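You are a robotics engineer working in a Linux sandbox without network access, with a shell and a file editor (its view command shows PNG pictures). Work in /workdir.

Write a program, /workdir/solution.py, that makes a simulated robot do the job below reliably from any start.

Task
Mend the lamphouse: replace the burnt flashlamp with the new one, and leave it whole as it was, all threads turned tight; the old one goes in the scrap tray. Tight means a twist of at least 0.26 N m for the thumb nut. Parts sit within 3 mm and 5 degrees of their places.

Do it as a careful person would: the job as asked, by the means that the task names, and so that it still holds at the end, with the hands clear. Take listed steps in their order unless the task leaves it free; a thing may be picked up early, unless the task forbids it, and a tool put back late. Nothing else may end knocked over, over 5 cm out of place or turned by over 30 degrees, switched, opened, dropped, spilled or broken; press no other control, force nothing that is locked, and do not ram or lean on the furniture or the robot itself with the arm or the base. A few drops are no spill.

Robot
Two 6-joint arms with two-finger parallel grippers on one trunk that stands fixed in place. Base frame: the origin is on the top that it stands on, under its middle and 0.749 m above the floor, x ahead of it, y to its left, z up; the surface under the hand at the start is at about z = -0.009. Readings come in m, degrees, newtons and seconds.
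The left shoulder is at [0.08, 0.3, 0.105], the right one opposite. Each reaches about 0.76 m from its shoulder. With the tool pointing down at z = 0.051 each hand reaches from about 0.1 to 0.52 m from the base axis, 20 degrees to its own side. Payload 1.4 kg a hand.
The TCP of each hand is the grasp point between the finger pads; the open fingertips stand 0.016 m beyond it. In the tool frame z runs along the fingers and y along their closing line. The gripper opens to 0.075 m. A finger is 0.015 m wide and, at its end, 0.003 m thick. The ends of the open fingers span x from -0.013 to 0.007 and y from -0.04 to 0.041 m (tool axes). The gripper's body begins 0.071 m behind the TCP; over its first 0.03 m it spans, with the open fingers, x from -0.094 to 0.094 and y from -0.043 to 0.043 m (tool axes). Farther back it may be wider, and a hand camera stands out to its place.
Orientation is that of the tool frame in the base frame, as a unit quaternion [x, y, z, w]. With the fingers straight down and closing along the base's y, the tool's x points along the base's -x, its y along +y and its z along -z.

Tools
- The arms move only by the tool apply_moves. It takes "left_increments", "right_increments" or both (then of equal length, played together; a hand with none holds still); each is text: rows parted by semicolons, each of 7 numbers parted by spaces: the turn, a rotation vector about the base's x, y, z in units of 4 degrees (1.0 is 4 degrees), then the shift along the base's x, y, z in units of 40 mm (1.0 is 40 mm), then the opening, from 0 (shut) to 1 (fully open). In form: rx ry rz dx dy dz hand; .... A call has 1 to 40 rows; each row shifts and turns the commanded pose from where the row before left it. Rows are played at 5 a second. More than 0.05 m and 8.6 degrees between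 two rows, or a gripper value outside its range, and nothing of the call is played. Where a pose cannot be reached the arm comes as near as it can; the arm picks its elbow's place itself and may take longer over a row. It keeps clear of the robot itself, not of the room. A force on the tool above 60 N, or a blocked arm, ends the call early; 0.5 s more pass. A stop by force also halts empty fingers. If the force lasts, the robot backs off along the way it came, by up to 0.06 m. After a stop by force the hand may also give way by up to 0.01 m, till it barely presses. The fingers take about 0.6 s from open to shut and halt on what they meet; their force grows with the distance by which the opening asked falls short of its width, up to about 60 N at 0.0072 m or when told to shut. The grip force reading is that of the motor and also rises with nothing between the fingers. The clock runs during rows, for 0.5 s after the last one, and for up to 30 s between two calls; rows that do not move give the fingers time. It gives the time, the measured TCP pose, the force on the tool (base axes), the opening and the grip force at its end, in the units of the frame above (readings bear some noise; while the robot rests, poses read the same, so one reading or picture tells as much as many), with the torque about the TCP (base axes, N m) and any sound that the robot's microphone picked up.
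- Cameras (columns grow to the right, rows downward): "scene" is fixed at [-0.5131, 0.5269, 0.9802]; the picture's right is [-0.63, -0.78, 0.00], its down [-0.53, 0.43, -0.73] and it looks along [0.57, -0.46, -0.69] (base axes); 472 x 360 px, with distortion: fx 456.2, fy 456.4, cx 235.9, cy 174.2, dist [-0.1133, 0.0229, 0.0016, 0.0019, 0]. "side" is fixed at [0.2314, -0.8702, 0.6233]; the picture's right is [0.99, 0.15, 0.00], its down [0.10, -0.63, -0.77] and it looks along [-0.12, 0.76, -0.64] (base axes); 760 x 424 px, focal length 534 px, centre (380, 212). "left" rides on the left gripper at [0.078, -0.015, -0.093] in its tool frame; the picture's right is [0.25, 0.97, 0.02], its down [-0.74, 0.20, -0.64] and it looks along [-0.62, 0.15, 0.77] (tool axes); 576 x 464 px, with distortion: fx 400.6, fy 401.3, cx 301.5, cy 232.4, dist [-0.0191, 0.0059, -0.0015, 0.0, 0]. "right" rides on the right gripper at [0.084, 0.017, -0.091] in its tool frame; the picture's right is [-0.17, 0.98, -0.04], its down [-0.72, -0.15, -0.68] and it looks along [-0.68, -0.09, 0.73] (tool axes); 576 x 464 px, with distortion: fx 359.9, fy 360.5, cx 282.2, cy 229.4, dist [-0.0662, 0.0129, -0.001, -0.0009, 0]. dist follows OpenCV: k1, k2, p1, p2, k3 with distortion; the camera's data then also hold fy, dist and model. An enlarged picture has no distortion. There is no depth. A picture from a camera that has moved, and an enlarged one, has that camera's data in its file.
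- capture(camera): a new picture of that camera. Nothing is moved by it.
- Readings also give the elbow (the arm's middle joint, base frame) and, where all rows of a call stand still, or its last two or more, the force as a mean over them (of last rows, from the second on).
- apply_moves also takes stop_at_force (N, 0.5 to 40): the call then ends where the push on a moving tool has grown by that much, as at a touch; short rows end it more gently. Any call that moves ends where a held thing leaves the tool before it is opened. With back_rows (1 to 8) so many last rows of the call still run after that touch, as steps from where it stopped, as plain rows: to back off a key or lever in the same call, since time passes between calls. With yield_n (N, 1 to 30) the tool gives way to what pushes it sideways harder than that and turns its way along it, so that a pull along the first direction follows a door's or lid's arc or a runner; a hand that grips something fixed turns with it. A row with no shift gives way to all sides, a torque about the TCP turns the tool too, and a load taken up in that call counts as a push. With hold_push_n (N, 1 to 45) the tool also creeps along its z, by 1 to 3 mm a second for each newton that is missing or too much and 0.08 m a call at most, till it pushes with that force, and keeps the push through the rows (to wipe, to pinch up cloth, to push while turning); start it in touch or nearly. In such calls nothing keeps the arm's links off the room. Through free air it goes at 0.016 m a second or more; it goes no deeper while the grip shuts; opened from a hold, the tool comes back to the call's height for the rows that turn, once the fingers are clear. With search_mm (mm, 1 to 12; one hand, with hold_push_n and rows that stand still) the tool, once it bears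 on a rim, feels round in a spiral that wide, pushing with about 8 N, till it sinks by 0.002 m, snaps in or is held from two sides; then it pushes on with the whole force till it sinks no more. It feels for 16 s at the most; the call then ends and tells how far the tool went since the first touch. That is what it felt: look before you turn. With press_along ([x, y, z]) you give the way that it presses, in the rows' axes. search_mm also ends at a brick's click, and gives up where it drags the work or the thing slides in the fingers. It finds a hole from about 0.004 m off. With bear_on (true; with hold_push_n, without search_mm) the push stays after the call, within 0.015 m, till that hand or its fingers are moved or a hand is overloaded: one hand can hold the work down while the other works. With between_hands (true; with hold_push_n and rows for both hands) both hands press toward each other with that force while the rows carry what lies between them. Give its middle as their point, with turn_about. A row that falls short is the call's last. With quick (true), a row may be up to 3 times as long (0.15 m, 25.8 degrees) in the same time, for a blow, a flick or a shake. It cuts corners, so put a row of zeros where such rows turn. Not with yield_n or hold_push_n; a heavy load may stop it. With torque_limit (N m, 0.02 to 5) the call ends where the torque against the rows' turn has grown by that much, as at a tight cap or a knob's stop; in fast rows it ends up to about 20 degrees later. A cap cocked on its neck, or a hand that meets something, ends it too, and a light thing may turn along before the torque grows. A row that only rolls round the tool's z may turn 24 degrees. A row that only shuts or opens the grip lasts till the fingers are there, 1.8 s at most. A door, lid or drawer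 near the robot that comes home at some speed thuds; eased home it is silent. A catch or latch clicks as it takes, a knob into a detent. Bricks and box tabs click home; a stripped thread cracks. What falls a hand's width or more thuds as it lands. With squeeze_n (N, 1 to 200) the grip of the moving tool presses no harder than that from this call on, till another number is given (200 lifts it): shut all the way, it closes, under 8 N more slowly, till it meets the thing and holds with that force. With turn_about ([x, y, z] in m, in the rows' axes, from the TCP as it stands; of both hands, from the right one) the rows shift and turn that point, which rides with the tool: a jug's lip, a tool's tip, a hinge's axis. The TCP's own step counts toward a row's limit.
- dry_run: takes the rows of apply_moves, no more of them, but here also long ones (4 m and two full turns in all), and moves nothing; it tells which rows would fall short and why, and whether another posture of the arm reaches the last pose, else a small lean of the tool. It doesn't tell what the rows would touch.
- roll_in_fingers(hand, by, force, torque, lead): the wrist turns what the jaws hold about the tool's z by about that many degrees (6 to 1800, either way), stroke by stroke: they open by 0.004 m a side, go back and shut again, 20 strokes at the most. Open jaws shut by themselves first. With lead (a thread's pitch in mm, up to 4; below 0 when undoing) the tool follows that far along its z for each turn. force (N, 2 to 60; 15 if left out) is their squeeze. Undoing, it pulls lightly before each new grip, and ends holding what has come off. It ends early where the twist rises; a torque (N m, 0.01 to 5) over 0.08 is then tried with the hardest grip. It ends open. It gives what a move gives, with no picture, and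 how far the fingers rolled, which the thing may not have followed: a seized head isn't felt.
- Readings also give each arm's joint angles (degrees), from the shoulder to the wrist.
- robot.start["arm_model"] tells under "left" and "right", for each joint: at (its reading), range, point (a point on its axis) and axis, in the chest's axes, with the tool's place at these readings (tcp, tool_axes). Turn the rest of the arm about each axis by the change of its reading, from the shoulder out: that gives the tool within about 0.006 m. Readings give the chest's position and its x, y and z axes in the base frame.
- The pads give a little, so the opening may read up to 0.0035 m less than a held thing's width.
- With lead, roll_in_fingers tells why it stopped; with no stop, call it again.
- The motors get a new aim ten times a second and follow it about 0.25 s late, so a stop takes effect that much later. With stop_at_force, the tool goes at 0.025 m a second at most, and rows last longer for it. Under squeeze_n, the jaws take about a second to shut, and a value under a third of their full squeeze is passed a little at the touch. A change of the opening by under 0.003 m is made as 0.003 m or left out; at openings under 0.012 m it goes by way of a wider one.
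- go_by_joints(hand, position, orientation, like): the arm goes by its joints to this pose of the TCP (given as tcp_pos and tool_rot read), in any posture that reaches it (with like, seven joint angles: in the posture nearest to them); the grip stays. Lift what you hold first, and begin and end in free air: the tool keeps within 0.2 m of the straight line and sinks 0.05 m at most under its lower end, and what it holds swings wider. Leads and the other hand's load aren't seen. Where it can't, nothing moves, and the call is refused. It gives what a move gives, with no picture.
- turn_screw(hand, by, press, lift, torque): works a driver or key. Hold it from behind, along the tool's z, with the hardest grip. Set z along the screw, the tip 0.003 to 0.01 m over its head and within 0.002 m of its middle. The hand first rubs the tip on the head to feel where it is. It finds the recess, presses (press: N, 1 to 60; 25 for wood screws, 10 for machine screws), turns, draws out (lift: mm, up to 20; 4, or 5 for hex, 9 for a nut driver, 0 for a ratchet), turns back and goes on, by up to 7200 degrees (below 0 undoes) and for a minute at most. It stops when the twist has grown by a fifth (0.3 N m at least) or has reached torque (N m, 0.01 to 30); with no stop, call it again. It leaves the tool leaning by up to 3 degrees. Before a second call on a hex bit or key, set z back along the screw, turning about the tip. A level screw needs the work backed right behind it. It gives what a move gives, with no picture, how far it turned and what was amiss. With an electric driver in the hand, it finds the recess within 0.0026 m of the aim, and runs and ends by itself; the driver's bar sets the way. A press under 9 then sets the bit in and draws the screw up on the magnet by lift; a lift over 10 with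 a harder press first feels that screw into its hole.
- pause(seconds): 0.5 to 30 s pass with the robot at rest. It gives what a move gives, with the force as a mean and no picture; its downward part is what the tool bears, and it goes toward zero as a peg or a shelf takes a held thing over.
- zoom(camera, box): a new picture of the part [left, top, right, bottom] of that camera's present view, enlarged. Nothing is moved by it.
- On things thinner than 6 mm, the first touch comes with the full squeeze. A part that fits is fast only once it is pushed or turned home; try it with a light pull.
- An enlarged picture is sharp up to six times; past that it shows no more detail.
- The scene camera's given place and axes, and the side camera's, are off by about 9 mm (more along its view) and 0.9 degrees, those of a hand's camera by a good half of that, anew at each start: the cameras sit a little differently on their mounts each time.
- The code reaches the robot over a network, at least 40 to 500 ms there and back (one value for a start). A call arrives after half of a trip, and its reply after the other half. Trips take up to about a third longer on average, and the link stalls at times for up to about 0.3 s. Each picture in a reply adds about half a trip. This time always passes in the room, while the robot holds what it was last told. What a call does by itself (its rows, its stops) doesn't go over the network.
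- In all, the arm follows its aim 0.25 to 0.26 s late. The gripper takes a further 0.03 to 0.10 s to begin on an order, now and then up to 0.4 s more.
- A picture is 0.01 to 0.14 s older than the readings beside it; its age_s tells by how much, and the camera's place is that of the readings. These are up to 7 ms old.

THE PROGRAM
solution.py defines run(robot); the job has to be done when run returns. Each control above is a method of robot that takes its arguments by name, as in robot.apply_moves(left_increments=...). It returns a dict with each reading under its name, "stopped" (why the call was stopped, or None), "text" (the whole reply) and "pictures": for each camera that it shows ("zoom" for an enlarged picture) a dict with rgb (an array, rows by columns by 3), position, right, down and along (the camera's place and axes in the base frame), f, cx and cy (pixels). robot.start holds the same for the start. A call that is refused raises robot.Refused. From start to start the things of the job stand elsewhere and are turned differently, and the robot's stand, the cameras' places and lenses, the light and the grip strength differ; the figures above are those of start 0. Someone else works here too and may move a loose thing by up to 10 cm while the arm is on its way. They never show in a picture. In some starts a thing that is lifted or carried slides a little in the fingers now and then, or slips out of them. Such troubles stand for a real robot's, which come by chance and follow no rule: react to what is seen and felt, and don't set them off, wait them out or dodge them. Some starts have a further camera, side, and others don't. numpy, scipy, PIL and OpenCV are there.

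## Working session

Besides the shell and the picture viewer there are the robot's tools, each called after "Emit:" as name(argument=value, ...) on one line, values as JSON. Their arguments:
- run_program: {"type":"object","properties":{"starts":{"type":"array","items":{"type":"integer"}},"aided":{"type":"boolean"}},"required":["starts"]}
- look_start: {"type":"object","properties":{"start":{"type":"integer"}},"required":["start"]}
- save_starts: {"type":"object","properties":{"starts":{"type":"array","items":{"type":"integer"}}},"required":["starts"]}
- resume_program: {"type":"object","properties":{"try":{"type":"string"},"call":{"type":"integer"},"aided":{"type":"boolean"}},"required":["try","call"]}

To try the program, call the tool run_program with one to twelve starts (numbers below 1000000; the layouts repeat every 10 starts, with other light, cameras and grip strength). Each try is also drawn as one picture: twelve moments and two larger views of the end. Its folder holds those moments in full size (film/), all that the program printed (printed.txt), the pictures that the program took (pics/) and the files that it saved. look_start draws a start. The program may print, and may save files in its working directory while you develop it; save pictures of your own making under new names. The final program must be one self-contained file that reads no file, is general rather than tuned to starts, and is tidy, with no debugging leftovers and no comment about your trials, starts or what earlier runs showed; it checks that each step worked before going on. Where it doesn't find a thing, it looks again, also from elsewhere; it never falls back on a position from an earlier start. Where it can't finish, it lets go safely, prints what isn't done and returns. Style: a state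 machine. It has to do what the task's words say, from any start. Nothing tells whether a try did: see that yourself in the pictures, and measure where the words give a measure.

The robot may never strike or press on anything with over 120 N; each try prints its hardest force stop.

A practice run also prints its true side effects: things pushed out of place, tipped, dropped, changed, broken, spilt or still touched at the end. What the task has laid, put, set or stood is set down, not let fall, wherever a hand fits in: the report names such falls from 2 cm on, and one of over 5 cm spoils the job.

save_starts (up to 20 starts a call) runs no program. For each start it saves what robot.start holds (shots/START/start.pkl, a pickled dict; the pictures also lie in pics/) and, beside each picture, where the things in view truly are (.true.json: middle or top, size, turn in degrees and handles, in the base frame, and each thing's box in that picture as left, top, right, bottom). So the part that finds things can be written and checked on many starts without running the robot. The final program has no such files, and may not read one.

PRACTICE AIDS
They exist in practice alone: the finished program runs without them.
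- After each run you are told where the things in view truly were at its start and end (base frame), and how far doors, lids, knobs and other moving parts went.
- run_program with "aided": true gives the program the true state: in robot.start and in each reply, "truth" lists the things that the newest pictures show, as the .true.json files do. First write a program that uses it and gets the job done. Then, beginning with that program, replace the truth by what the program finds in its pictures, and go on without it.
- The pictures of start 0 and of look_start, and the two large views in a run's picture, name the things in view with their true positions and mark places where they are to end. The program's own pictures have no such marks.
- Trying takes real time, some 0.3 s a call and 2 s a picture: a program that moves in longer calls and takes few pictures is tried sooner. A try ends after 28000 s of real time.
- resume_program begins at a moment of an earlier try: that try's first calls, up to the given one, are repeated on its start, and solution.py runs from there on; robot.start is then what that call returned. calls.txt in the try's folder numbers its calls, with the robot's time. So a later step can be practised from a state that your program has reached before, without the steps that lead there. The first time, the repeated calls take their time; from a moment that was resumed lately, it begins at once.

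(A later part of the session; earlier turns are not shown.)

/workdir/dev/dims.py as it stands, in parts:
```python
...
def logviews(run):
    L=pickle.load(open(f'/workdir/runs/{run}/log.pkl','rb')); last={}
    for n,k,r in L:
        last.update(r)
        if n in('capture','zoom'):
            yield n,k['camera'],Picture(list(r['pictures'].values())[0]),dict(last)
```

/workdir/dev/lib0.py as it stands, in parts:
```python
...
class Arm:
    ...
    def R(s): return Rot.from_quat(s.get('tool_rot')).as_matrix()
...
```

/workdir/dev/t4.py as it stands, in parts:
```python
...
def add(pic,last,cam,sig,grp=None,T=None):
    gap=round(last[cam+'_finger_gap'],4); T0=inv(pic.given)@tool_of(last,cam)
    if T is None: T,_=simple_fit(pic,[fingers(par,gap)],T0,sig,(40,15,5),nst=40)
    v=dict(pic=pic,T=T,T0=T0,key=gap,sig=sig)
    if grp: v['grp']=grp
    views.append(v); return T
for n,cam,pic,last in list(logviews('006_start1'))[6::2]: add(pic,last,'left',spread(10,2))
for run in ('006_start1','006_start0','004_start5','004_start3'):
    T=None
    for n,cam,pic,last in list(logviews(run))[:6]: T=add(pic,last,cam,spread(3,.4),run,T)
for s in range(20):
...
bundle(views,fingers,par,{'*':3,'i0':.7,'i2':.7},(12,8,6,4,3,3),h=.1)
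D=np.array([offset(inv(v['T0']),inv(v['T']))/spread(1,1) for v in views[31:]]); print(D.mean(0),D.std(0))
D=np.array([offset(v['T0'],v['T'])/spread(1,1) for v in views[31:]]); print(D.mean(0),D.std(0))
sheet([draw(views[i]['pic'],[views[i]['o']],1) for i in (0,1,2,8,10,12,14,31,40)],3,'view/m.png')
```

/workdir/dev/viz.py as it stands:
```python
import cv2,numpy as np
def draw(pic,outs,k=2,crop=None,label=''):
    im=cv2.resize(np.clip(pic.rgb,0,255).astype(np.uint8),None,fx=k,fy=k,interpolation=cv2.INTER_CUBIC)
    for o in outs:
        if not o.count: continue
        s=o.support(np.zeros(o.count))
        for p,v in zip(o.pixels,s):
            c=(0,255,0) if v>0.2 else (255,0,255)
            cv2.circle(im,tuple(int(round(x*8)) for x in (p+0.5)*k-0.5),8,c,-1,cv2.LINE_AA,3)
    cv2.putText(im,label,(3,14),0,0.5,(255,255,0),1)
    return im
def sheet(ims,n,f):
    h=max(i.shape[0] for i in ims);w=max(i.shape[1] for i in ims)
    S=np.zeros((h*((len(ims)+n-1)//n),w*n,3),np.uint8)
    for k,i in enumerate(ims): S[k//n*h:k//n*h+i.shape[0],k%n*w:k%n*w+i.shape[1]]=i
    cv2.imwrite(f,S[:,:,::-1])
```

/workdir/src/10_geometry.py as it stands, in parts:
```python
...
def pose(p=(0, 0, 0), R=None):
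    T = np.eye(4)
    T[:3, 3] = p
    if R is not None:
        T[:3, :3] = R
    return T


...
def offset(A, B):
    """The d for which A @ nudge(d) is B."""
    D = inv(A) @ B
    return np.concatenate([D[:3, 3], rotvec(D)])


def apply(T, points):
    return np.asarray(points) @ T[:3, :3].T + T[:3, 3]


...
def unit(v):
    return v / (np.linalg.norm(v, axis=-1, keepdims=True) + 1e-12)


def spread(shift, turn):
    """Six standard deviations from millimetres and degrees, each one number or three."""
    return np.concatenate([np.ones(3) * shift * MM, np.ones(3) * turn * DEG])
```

View /workdir/view/m.png

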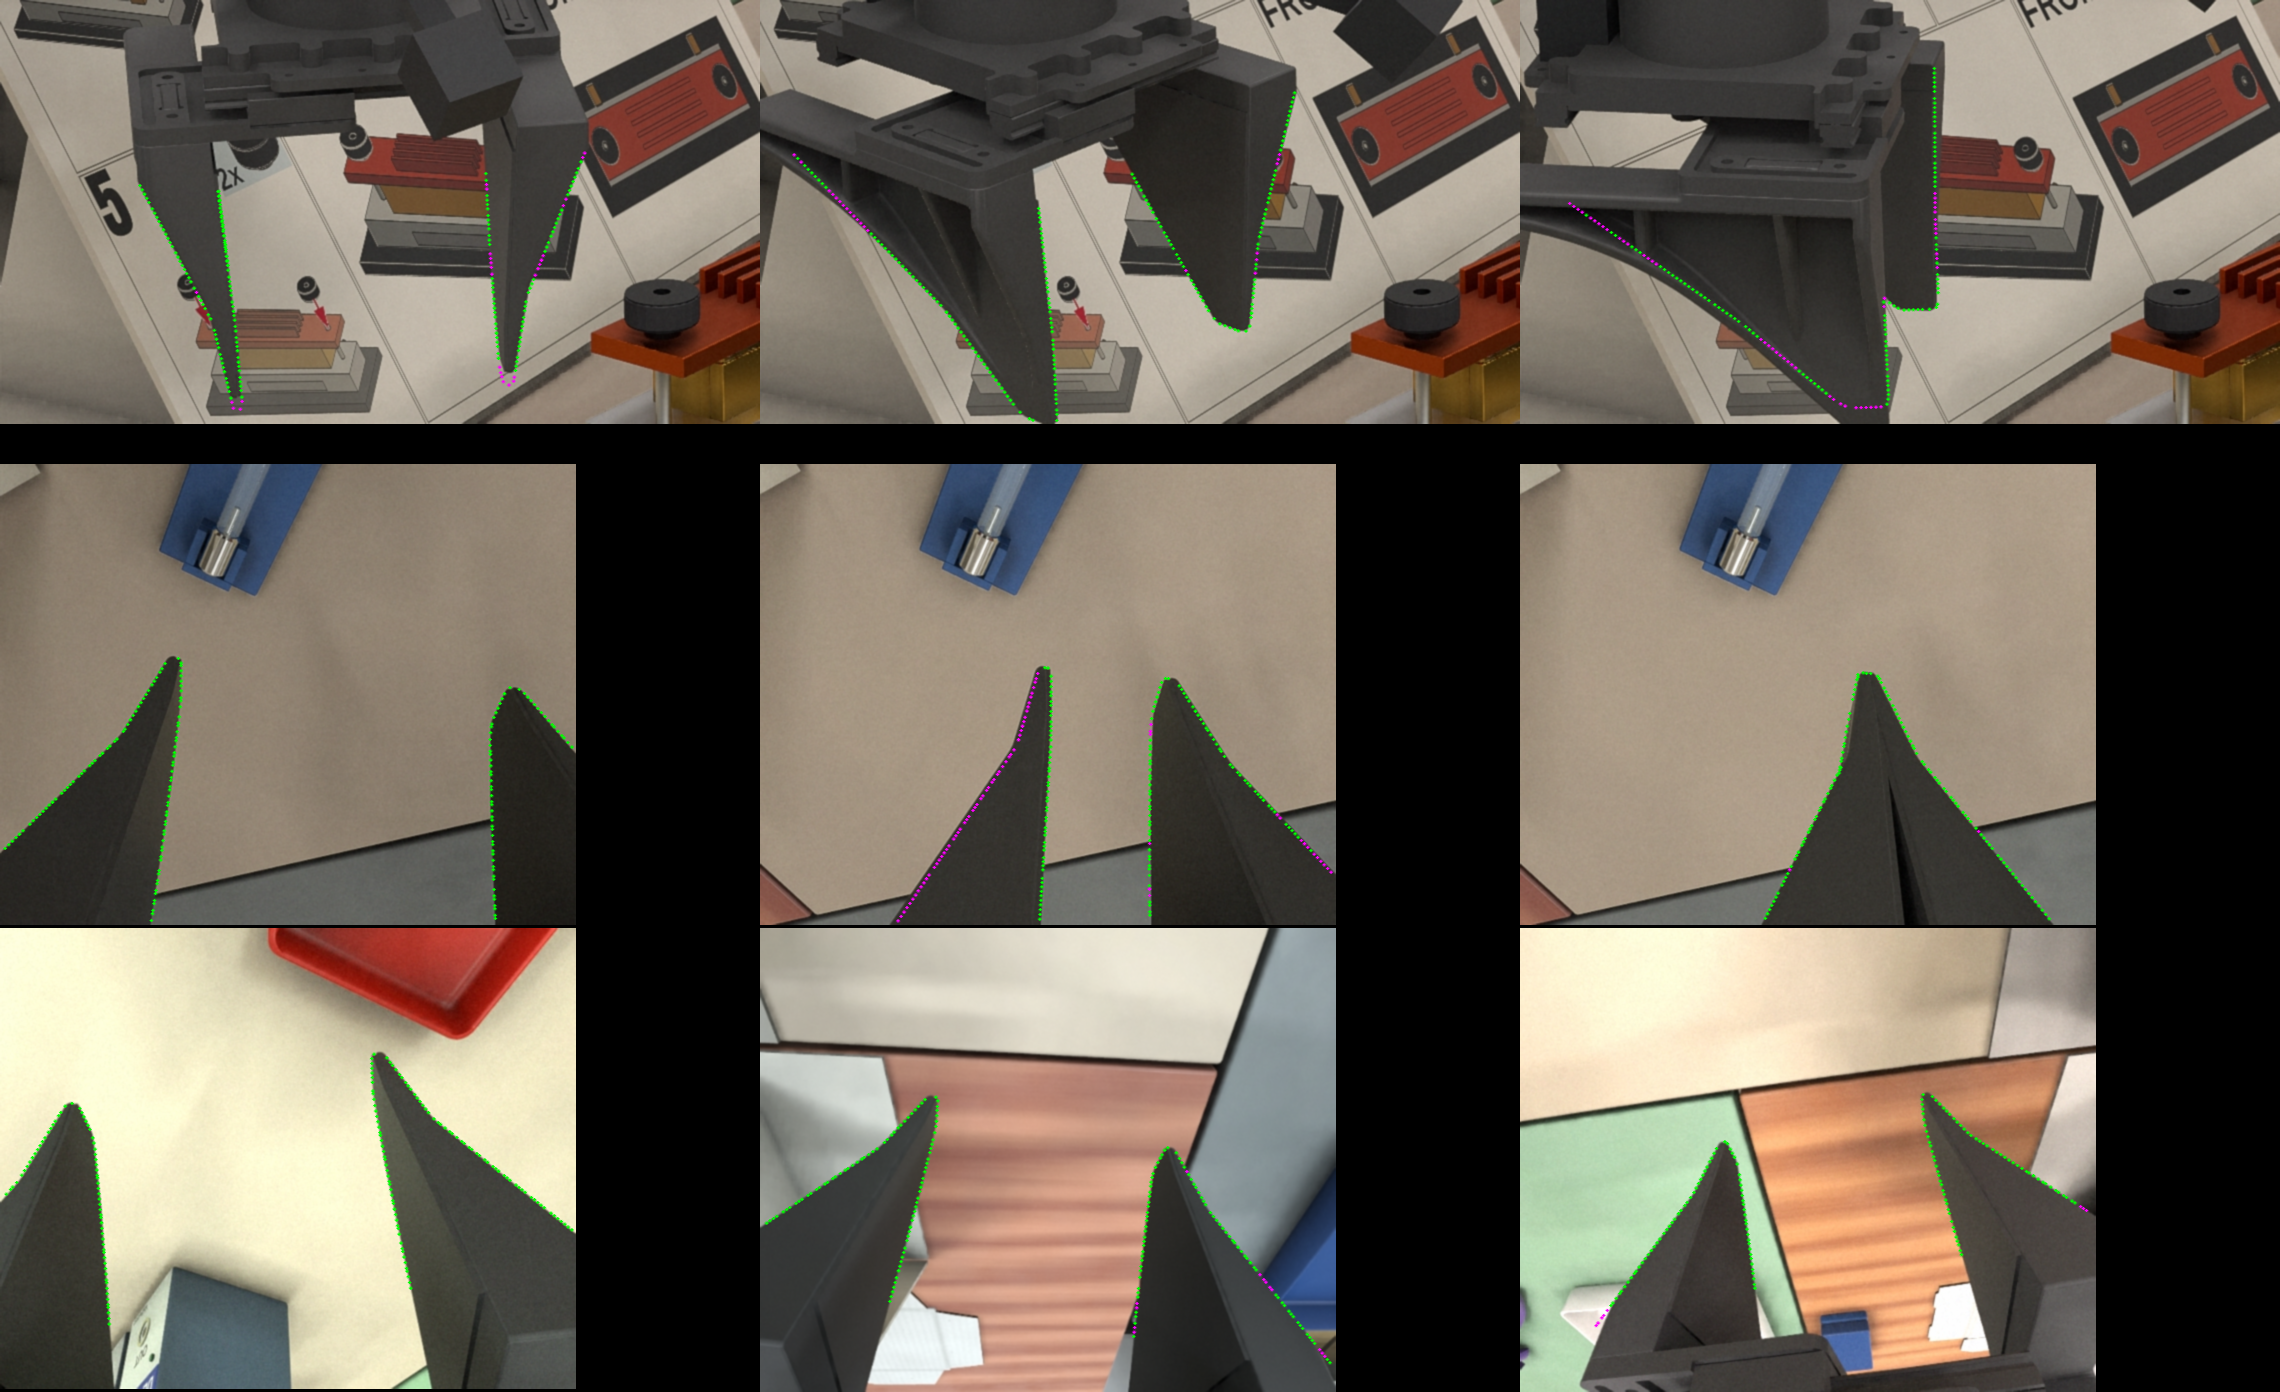

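```bash
cd /workdir; python3 - <<'E'
p='dev/t4.py'; s=open(p).read()
s=s.replace(s.split('\n')[1],"par=dict(f0=5.8,b0=-4.5,t0=2,f1=6.9,t1=2.4,zk=-11.7,f2=8.3,b2=-30,t2=6.5,zt=-50,f3=10,b3=-66,t3=22,i0=-.3,i2=.4,i3=2.8,b1=-7,o2=-.8,o3=-1)")
s=s.replace("for n,cam,pic,last in list(logviews(run))[:6]: T=","for n,cam,pic,last in [list(logviews(run))[i] for i in (0,1,4,5)]: T=").replace('views[31:]','views[23:]').replace('(0,1,2,8,10,12,14,31,40)','(0,2,3,8,10,14)')
s=s.replace("spread(10,2))","spread(15,2))").replace("(40,15,5),nst=40","(70,40,15,5),nst=80")
open(p,'w').write(s)
E
python3 dev/t4.py; cat > dev/t5.py <<'E'
from off import *
import re
L=pickle.load(open('runs/006_start1/log.pkl','rb')); m=L[0][2]['arm_model']['left']
JJ=[0,1,3,4,5,6]
def fk(q,all=False):
    T=pose((0,0,.105)); Ts=[]
    for k,i in enumerate(JJ):
        a=unit(np.array(m['axis'][i])); p=np.array(m['point'][i]); R=rot(a*(q[k]-m['at'][i]*DEG))
        T=T@pose(p-R@p,R); Ts.append(apply(T,p))
    T=T@pose(m['tcp'],Rotation.from_matrix(np.array(m['tool_axes']).T).as_matrix())
    return (T,Ts) if all else T
ik=lambda T,q:optimize.least_squares(lambda q:offset(fk(q),T),q).x
rd=lambda r:pose(r['left_tcp_pos'],Rotation.from_quat(r['left_tool_rot']).as_matrix())
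cmd=None;k=0
for n,kw,r in L:
    if n=='go_by_joints': cmd=pose(kw['position'],Rotation.from_quat(kw['orientation']).as_matrix())
    if cmd is None or 'left_tcp_pos' not in r: continue
    if n=='apply_moves':
        for row in kw['left_increments'].split(';'):
            v=np.array(row.split(),float); cmd=pose(cmd[:3,3]+v[3:6]*.04,rot(v[:3]*4*DEG)@cmd[:3,:3])
    q0=np.array(r['left_joint angles'])[JJ]*DEG; q=ik(rd(r),q0); qc=ik(cmd,q0)
    if n=='pause':
        print('dcmd',(qc-qcp)/DEG,'lag0',lag0/DEG,'lag1',(qc-q)/DEG)
    else:
        lag0=qc-q; qcp=qlast if 'qlast' in dir() else qc; qlast=qc
for l in open('runs/006_start1/dry.txt'):
    z,dy,row=re.match(r'(\S+) (\S+) .*?row (\d+)',l).groups()
    if 'body' not in l.split(';')[0]: continue
    r=.22-(int(row)-1)*.005; y=(225+float(dy))*DEG
    T=pose((.06+r*.7071,.3+r*.7071,float(z)),rot(EZ*y)@rot(EX*np.pi)); q=ik(T,np.array([-45,-10,120,60,90,0])*DEG)
    _,P=fk(q,1); c=apply(T,[.076+.008,-.019,-.094-.01]); u=unit(P[2]-P[1]); d=c-P[1]; al=d@u; 
    side=unit(np.cross(EZ,P[3]-P[1])); 
    print(z,dy,'r %.3f along %.3f dist %.3f side %.3f'%(r,al,np.linalg.norm(d-al*u),d@side),end=' | ')
E
python3 dev/t5.py
```

```text
rms 0.35032741327939865
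f0=7.41~0.43, b0=-2.45~0.56, t0=1.65~0.11, f1=7.67~0.43, t1=2.08~0.07, zk=-11.02~0.24, f2=8.48~0.53, b2=-27.31~0.50, t2=6.32~0.07, zt=-51.18~2.14, f3=9.57~0.75, b3=-64.29~1.97, t3=22.94~0.90, i0=-0.83~0.05, i2=-0.20~0.06, i3=2.92~0.22, b1=-5.82~0.44, o2=-0.44~0.34, o3=-1.43~0.63
[-0.58 -1.8   2.83  0.01 -0.08 -0.08] [3.21 3.48 5.22 0.2  0.18 0.24]
[ 0.11  0.51 -3.39 -0.12  0.    0.01] [4.2  3.33 4.57 0.25 0.19 0.18]
dcmd [-0.26 -1.02 -0.8   0.74 -1.08  0.27] lag0 [-0.36 -0.55 -0.39  0.11 -0.48  0.24] lag1 [-0.38 -0.62 -0.22  0.01 -0.48  0.11]
dcmd [ 1.56  4.08 -0.96 -3.28  0.85 -5.29] lag0 [ 0.27  0.64 -0.47 -0.1   0.23 -0.32] lag1 [ 0.24  0.41 -0.25 -0.09  0.23 -0.24]
dcmd [-3.92 -8.57 10.79 -2.18  1.06 -1.25] lag0 [-0.3  -0.2   0.18 -0.09  0.21 -0.18] lag1 [-0.23 -0.22  0.18 -0.06  0.21 -0.1 ]
dcmd [  0.16   6.88 -10.43   3.33  -1.77  10.65] lag0 [ 0.06  0.43 -0.5   0.15 -0.35  0.45] lag1 [-0.02  0.38 -0.44  0.15 -0.36  0.36]
dcmd [ 4.02 -0.25  2.02 -1.24  0.24 -7.42] lag0 [ 0.32  0.13  0.14 -0.08  0.   -0.15] lag1 [ 0.23  0.04  0.22 -0.18 -0.05 -0.24]
dcmd [-3.94 -2.95  1.88  2.37 -0.36  3.38] lag0 [-0.38 -0.78  0.71  0.07 -0.38  0.15] lag1 [-0.39 -0.79  0.73  0.07 -0.38  0.13]
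dcmd [-2.13 -2.26 -0.55 -0.37 -3.34  2.64] lag0 [-0.14 -0.72  0.19 -0.31 -0.45  0.62] lag1 [-0.16 -0.74  0.23 -0.33 -0.45  0.61]
dcmd [ 2.6  10.94 -9.89  4.97 -1.29 -6.45] lag0 [ 0.44  0.66 -0.64  0.44 -0.3  -0.14] lag1 [ 0.36  0.53 -0.52  0.29 -0.24 -0.07]
dcmd [ 2.44 -0.94  0.13 -2.28  3.73 -2.02] lag0 [ 0.27 -0.53 -0.14 -0.38  0.12 -0.16] lag1 [ 0.2  -0.48 -0.18 -0.28  0.17 -0.13]
dcmd [-2.71 -9.63 10.27 -3.14  4.    6.81] lag0 [-0.37 -0.53  0.56 -0.38  0.01  0.2 ] lag1 [-0.39 -0.5   0.53 -0.37  0.01  0.17]
dcmd [ 4.26  1.4  -4.58  6.15 -1.26 -1.7 ] lag0 [ 0.25  0.64 -0.64  0.4  -0.43 -0.3 ] lag1 [ 0.26  0.3  -0.31  0.17 -0.16 -0.04]
dcmd [-1.23  7.99 -6.13 -2.05 -2.78 -9.78] lag0 [-0.23  0.48 -0.3  -0.13 -0.41 -0.21] lag1 [-0.25  0.26 -0.13 -0.09 -0.41 -0.24]
dcmd [-0.55 -5.76  7.55 -2.46  1.58  9.48] lag0 [-0.28 -0.8   0.55 -0.3   0.42  0.56] lag1 [-0.25 -0.8   0.55 -0.3   0.42  0.59]
dcmd [-0.44  0.54  0.08 -0.55  0.91  0.08] lag0 [-0.23 -0.33  0.49 -0.19  0.28 -0.01] lag1 [-0.24 -0.35  0.51 -0.19  0.28 -0.02]
dcmd [-0.9  -0.85  0.76 -0.02 -1.25  0.54] lag0 [-0.15 -0.59  0.29 -0.01 -0.29  0.28] lag1 [-0.15 -0.56  0.26 -0.   -0.29  0.28]
dcmd [ 0.41  0.83 -0.45 -0.07  0.3  -1.11] lag0 [ 0.25  0.1  -0.12 -0.12  0.06 -0.22] lag1 [ 0.15  0.13 -0.13 -0.14  0.06 -0.18]
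dcmd [ 0.72 -0.39  0.82 -0.35  0.02  0.22] lag0 [ 0.35 -0.19  0.18 -0.06  0.08 -0.01] lag1 [ 0.33 -0.26  0.24 -0.15  0.04 -0.03]
dcmd [ 0.12 -0.59 -0.32  0.54  0.16  0.21] lag0 [ 0.19 -0.53 -0.05  0.19  0.14  0.19] lag1 [ 0.22 -0.46 -0.12  0.3   0.18  0.21]
dcmd [-0.92  0.02  0.6  -0.44  0.19  0.12] lag0 [-0.23 -0.62  0.35 -0.21  0.09  0.04] lag1 [-0.27 -0.48  0.23 -0.07  0.03  0.04]
dcmd [ 0.69  0.72 -1.56  1.11 -0.44  1.16] lag0 [ 0.27  0.21 -0.87  0.44  0.02  0.28] lag1 [ 0.25  0.18 -0.84  0.44  0.02  0.25]
dcmd [ 0.35  0.21  0.26 -0.77  0.87 -1.26] lag0 [ 0.21  0.45 -0.6  -0.15  0.36 -0.16] lag1 [ 0.2   0.47 -0.62 -0.15  0.36 -0.17]
dcmd [-0.7  -1.01  1.33 -0.59 -0.47 -0.41] lag0 [-0.27 -0.6   0.54 -0.51 -0.11 -0.56] lag1 [-0.24 -0.57  0.48 -0.48 -0.11 -0.53]
dcmd [-0.27  1.45 -1.7   0.98 -0.39  1.29] lag0 [-0.38  0.66 -0.71  0.28 -0.35  0.12] lag1 [-0.36  0.61 -0.65  0.27 -0.35  0.13]
dcmd [-0.39 -1.06  0.97 -0.22  0.35 -0.85] lag0 [-0.27 -0.33  0.3  -0.05 -0.01 -0.23] lag1 [-0.27 -0.36  0.33 -0.06 -0.01 -0.23]
0.02 -40 r 0.130 along 0.009 dist 0.057 side 0.048 | 0.02 -20 r 0.155 along 0.009 dist 0.054 side 0.016 | 0.02 0 r 0.160 along 0.009 dist 0.061 side -0.019 | 0.02 20 r 0.115 along 0.011 dist 0.056 side -0.050 | 0.02 40 r 0.125 along 0.004 dist 0.091 side -0.080 | 0.05 -40 r 0.120 along 0.038 dist 0.058 side 0.047 | 0.05 -20 r 0.150 along 0.036 dist 0.057 side 0.016 | 0.05 0 r 0.145 along 0.036 dist 0.056 side -0.019 | 0.05 20 r 0.105 along 0.040 dist 0.058 side -0.050 | 0.05 40 r 0.115 along 0.031 dist 0.092 side -0.079 | 0.08 -40 r 0.095 along 0.072 dist 0.054 side 0.042 | 0.08 -20 r 0.120 along 0.066 dist 0.047 side 0.014 | 0.08 0 r 0.120 along 0.066 dist 0.050 side -0.019 | 0.08 20 r 0.070 along 0.080 dist 0.052 side -0.046 | 0.08 40 r 0.090 along 0.065 dist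 0.088 side -0.075 | 0.12 -40 r 0.090 along 0.108 dist 0.066 side 0.041 | 0.12 -20 r 0.075 along 0.116 dist 0.043 side 0.009 | 0.12 0 r 0.075 along 0.114 dist 0.048 side -0.019 | 0.12 20 r 0.070 along 0.113 dist 0.066 side -0.046 | 0.12 40 r 0.090 along 0.099 dist 0.100 side -0.075 | 
```

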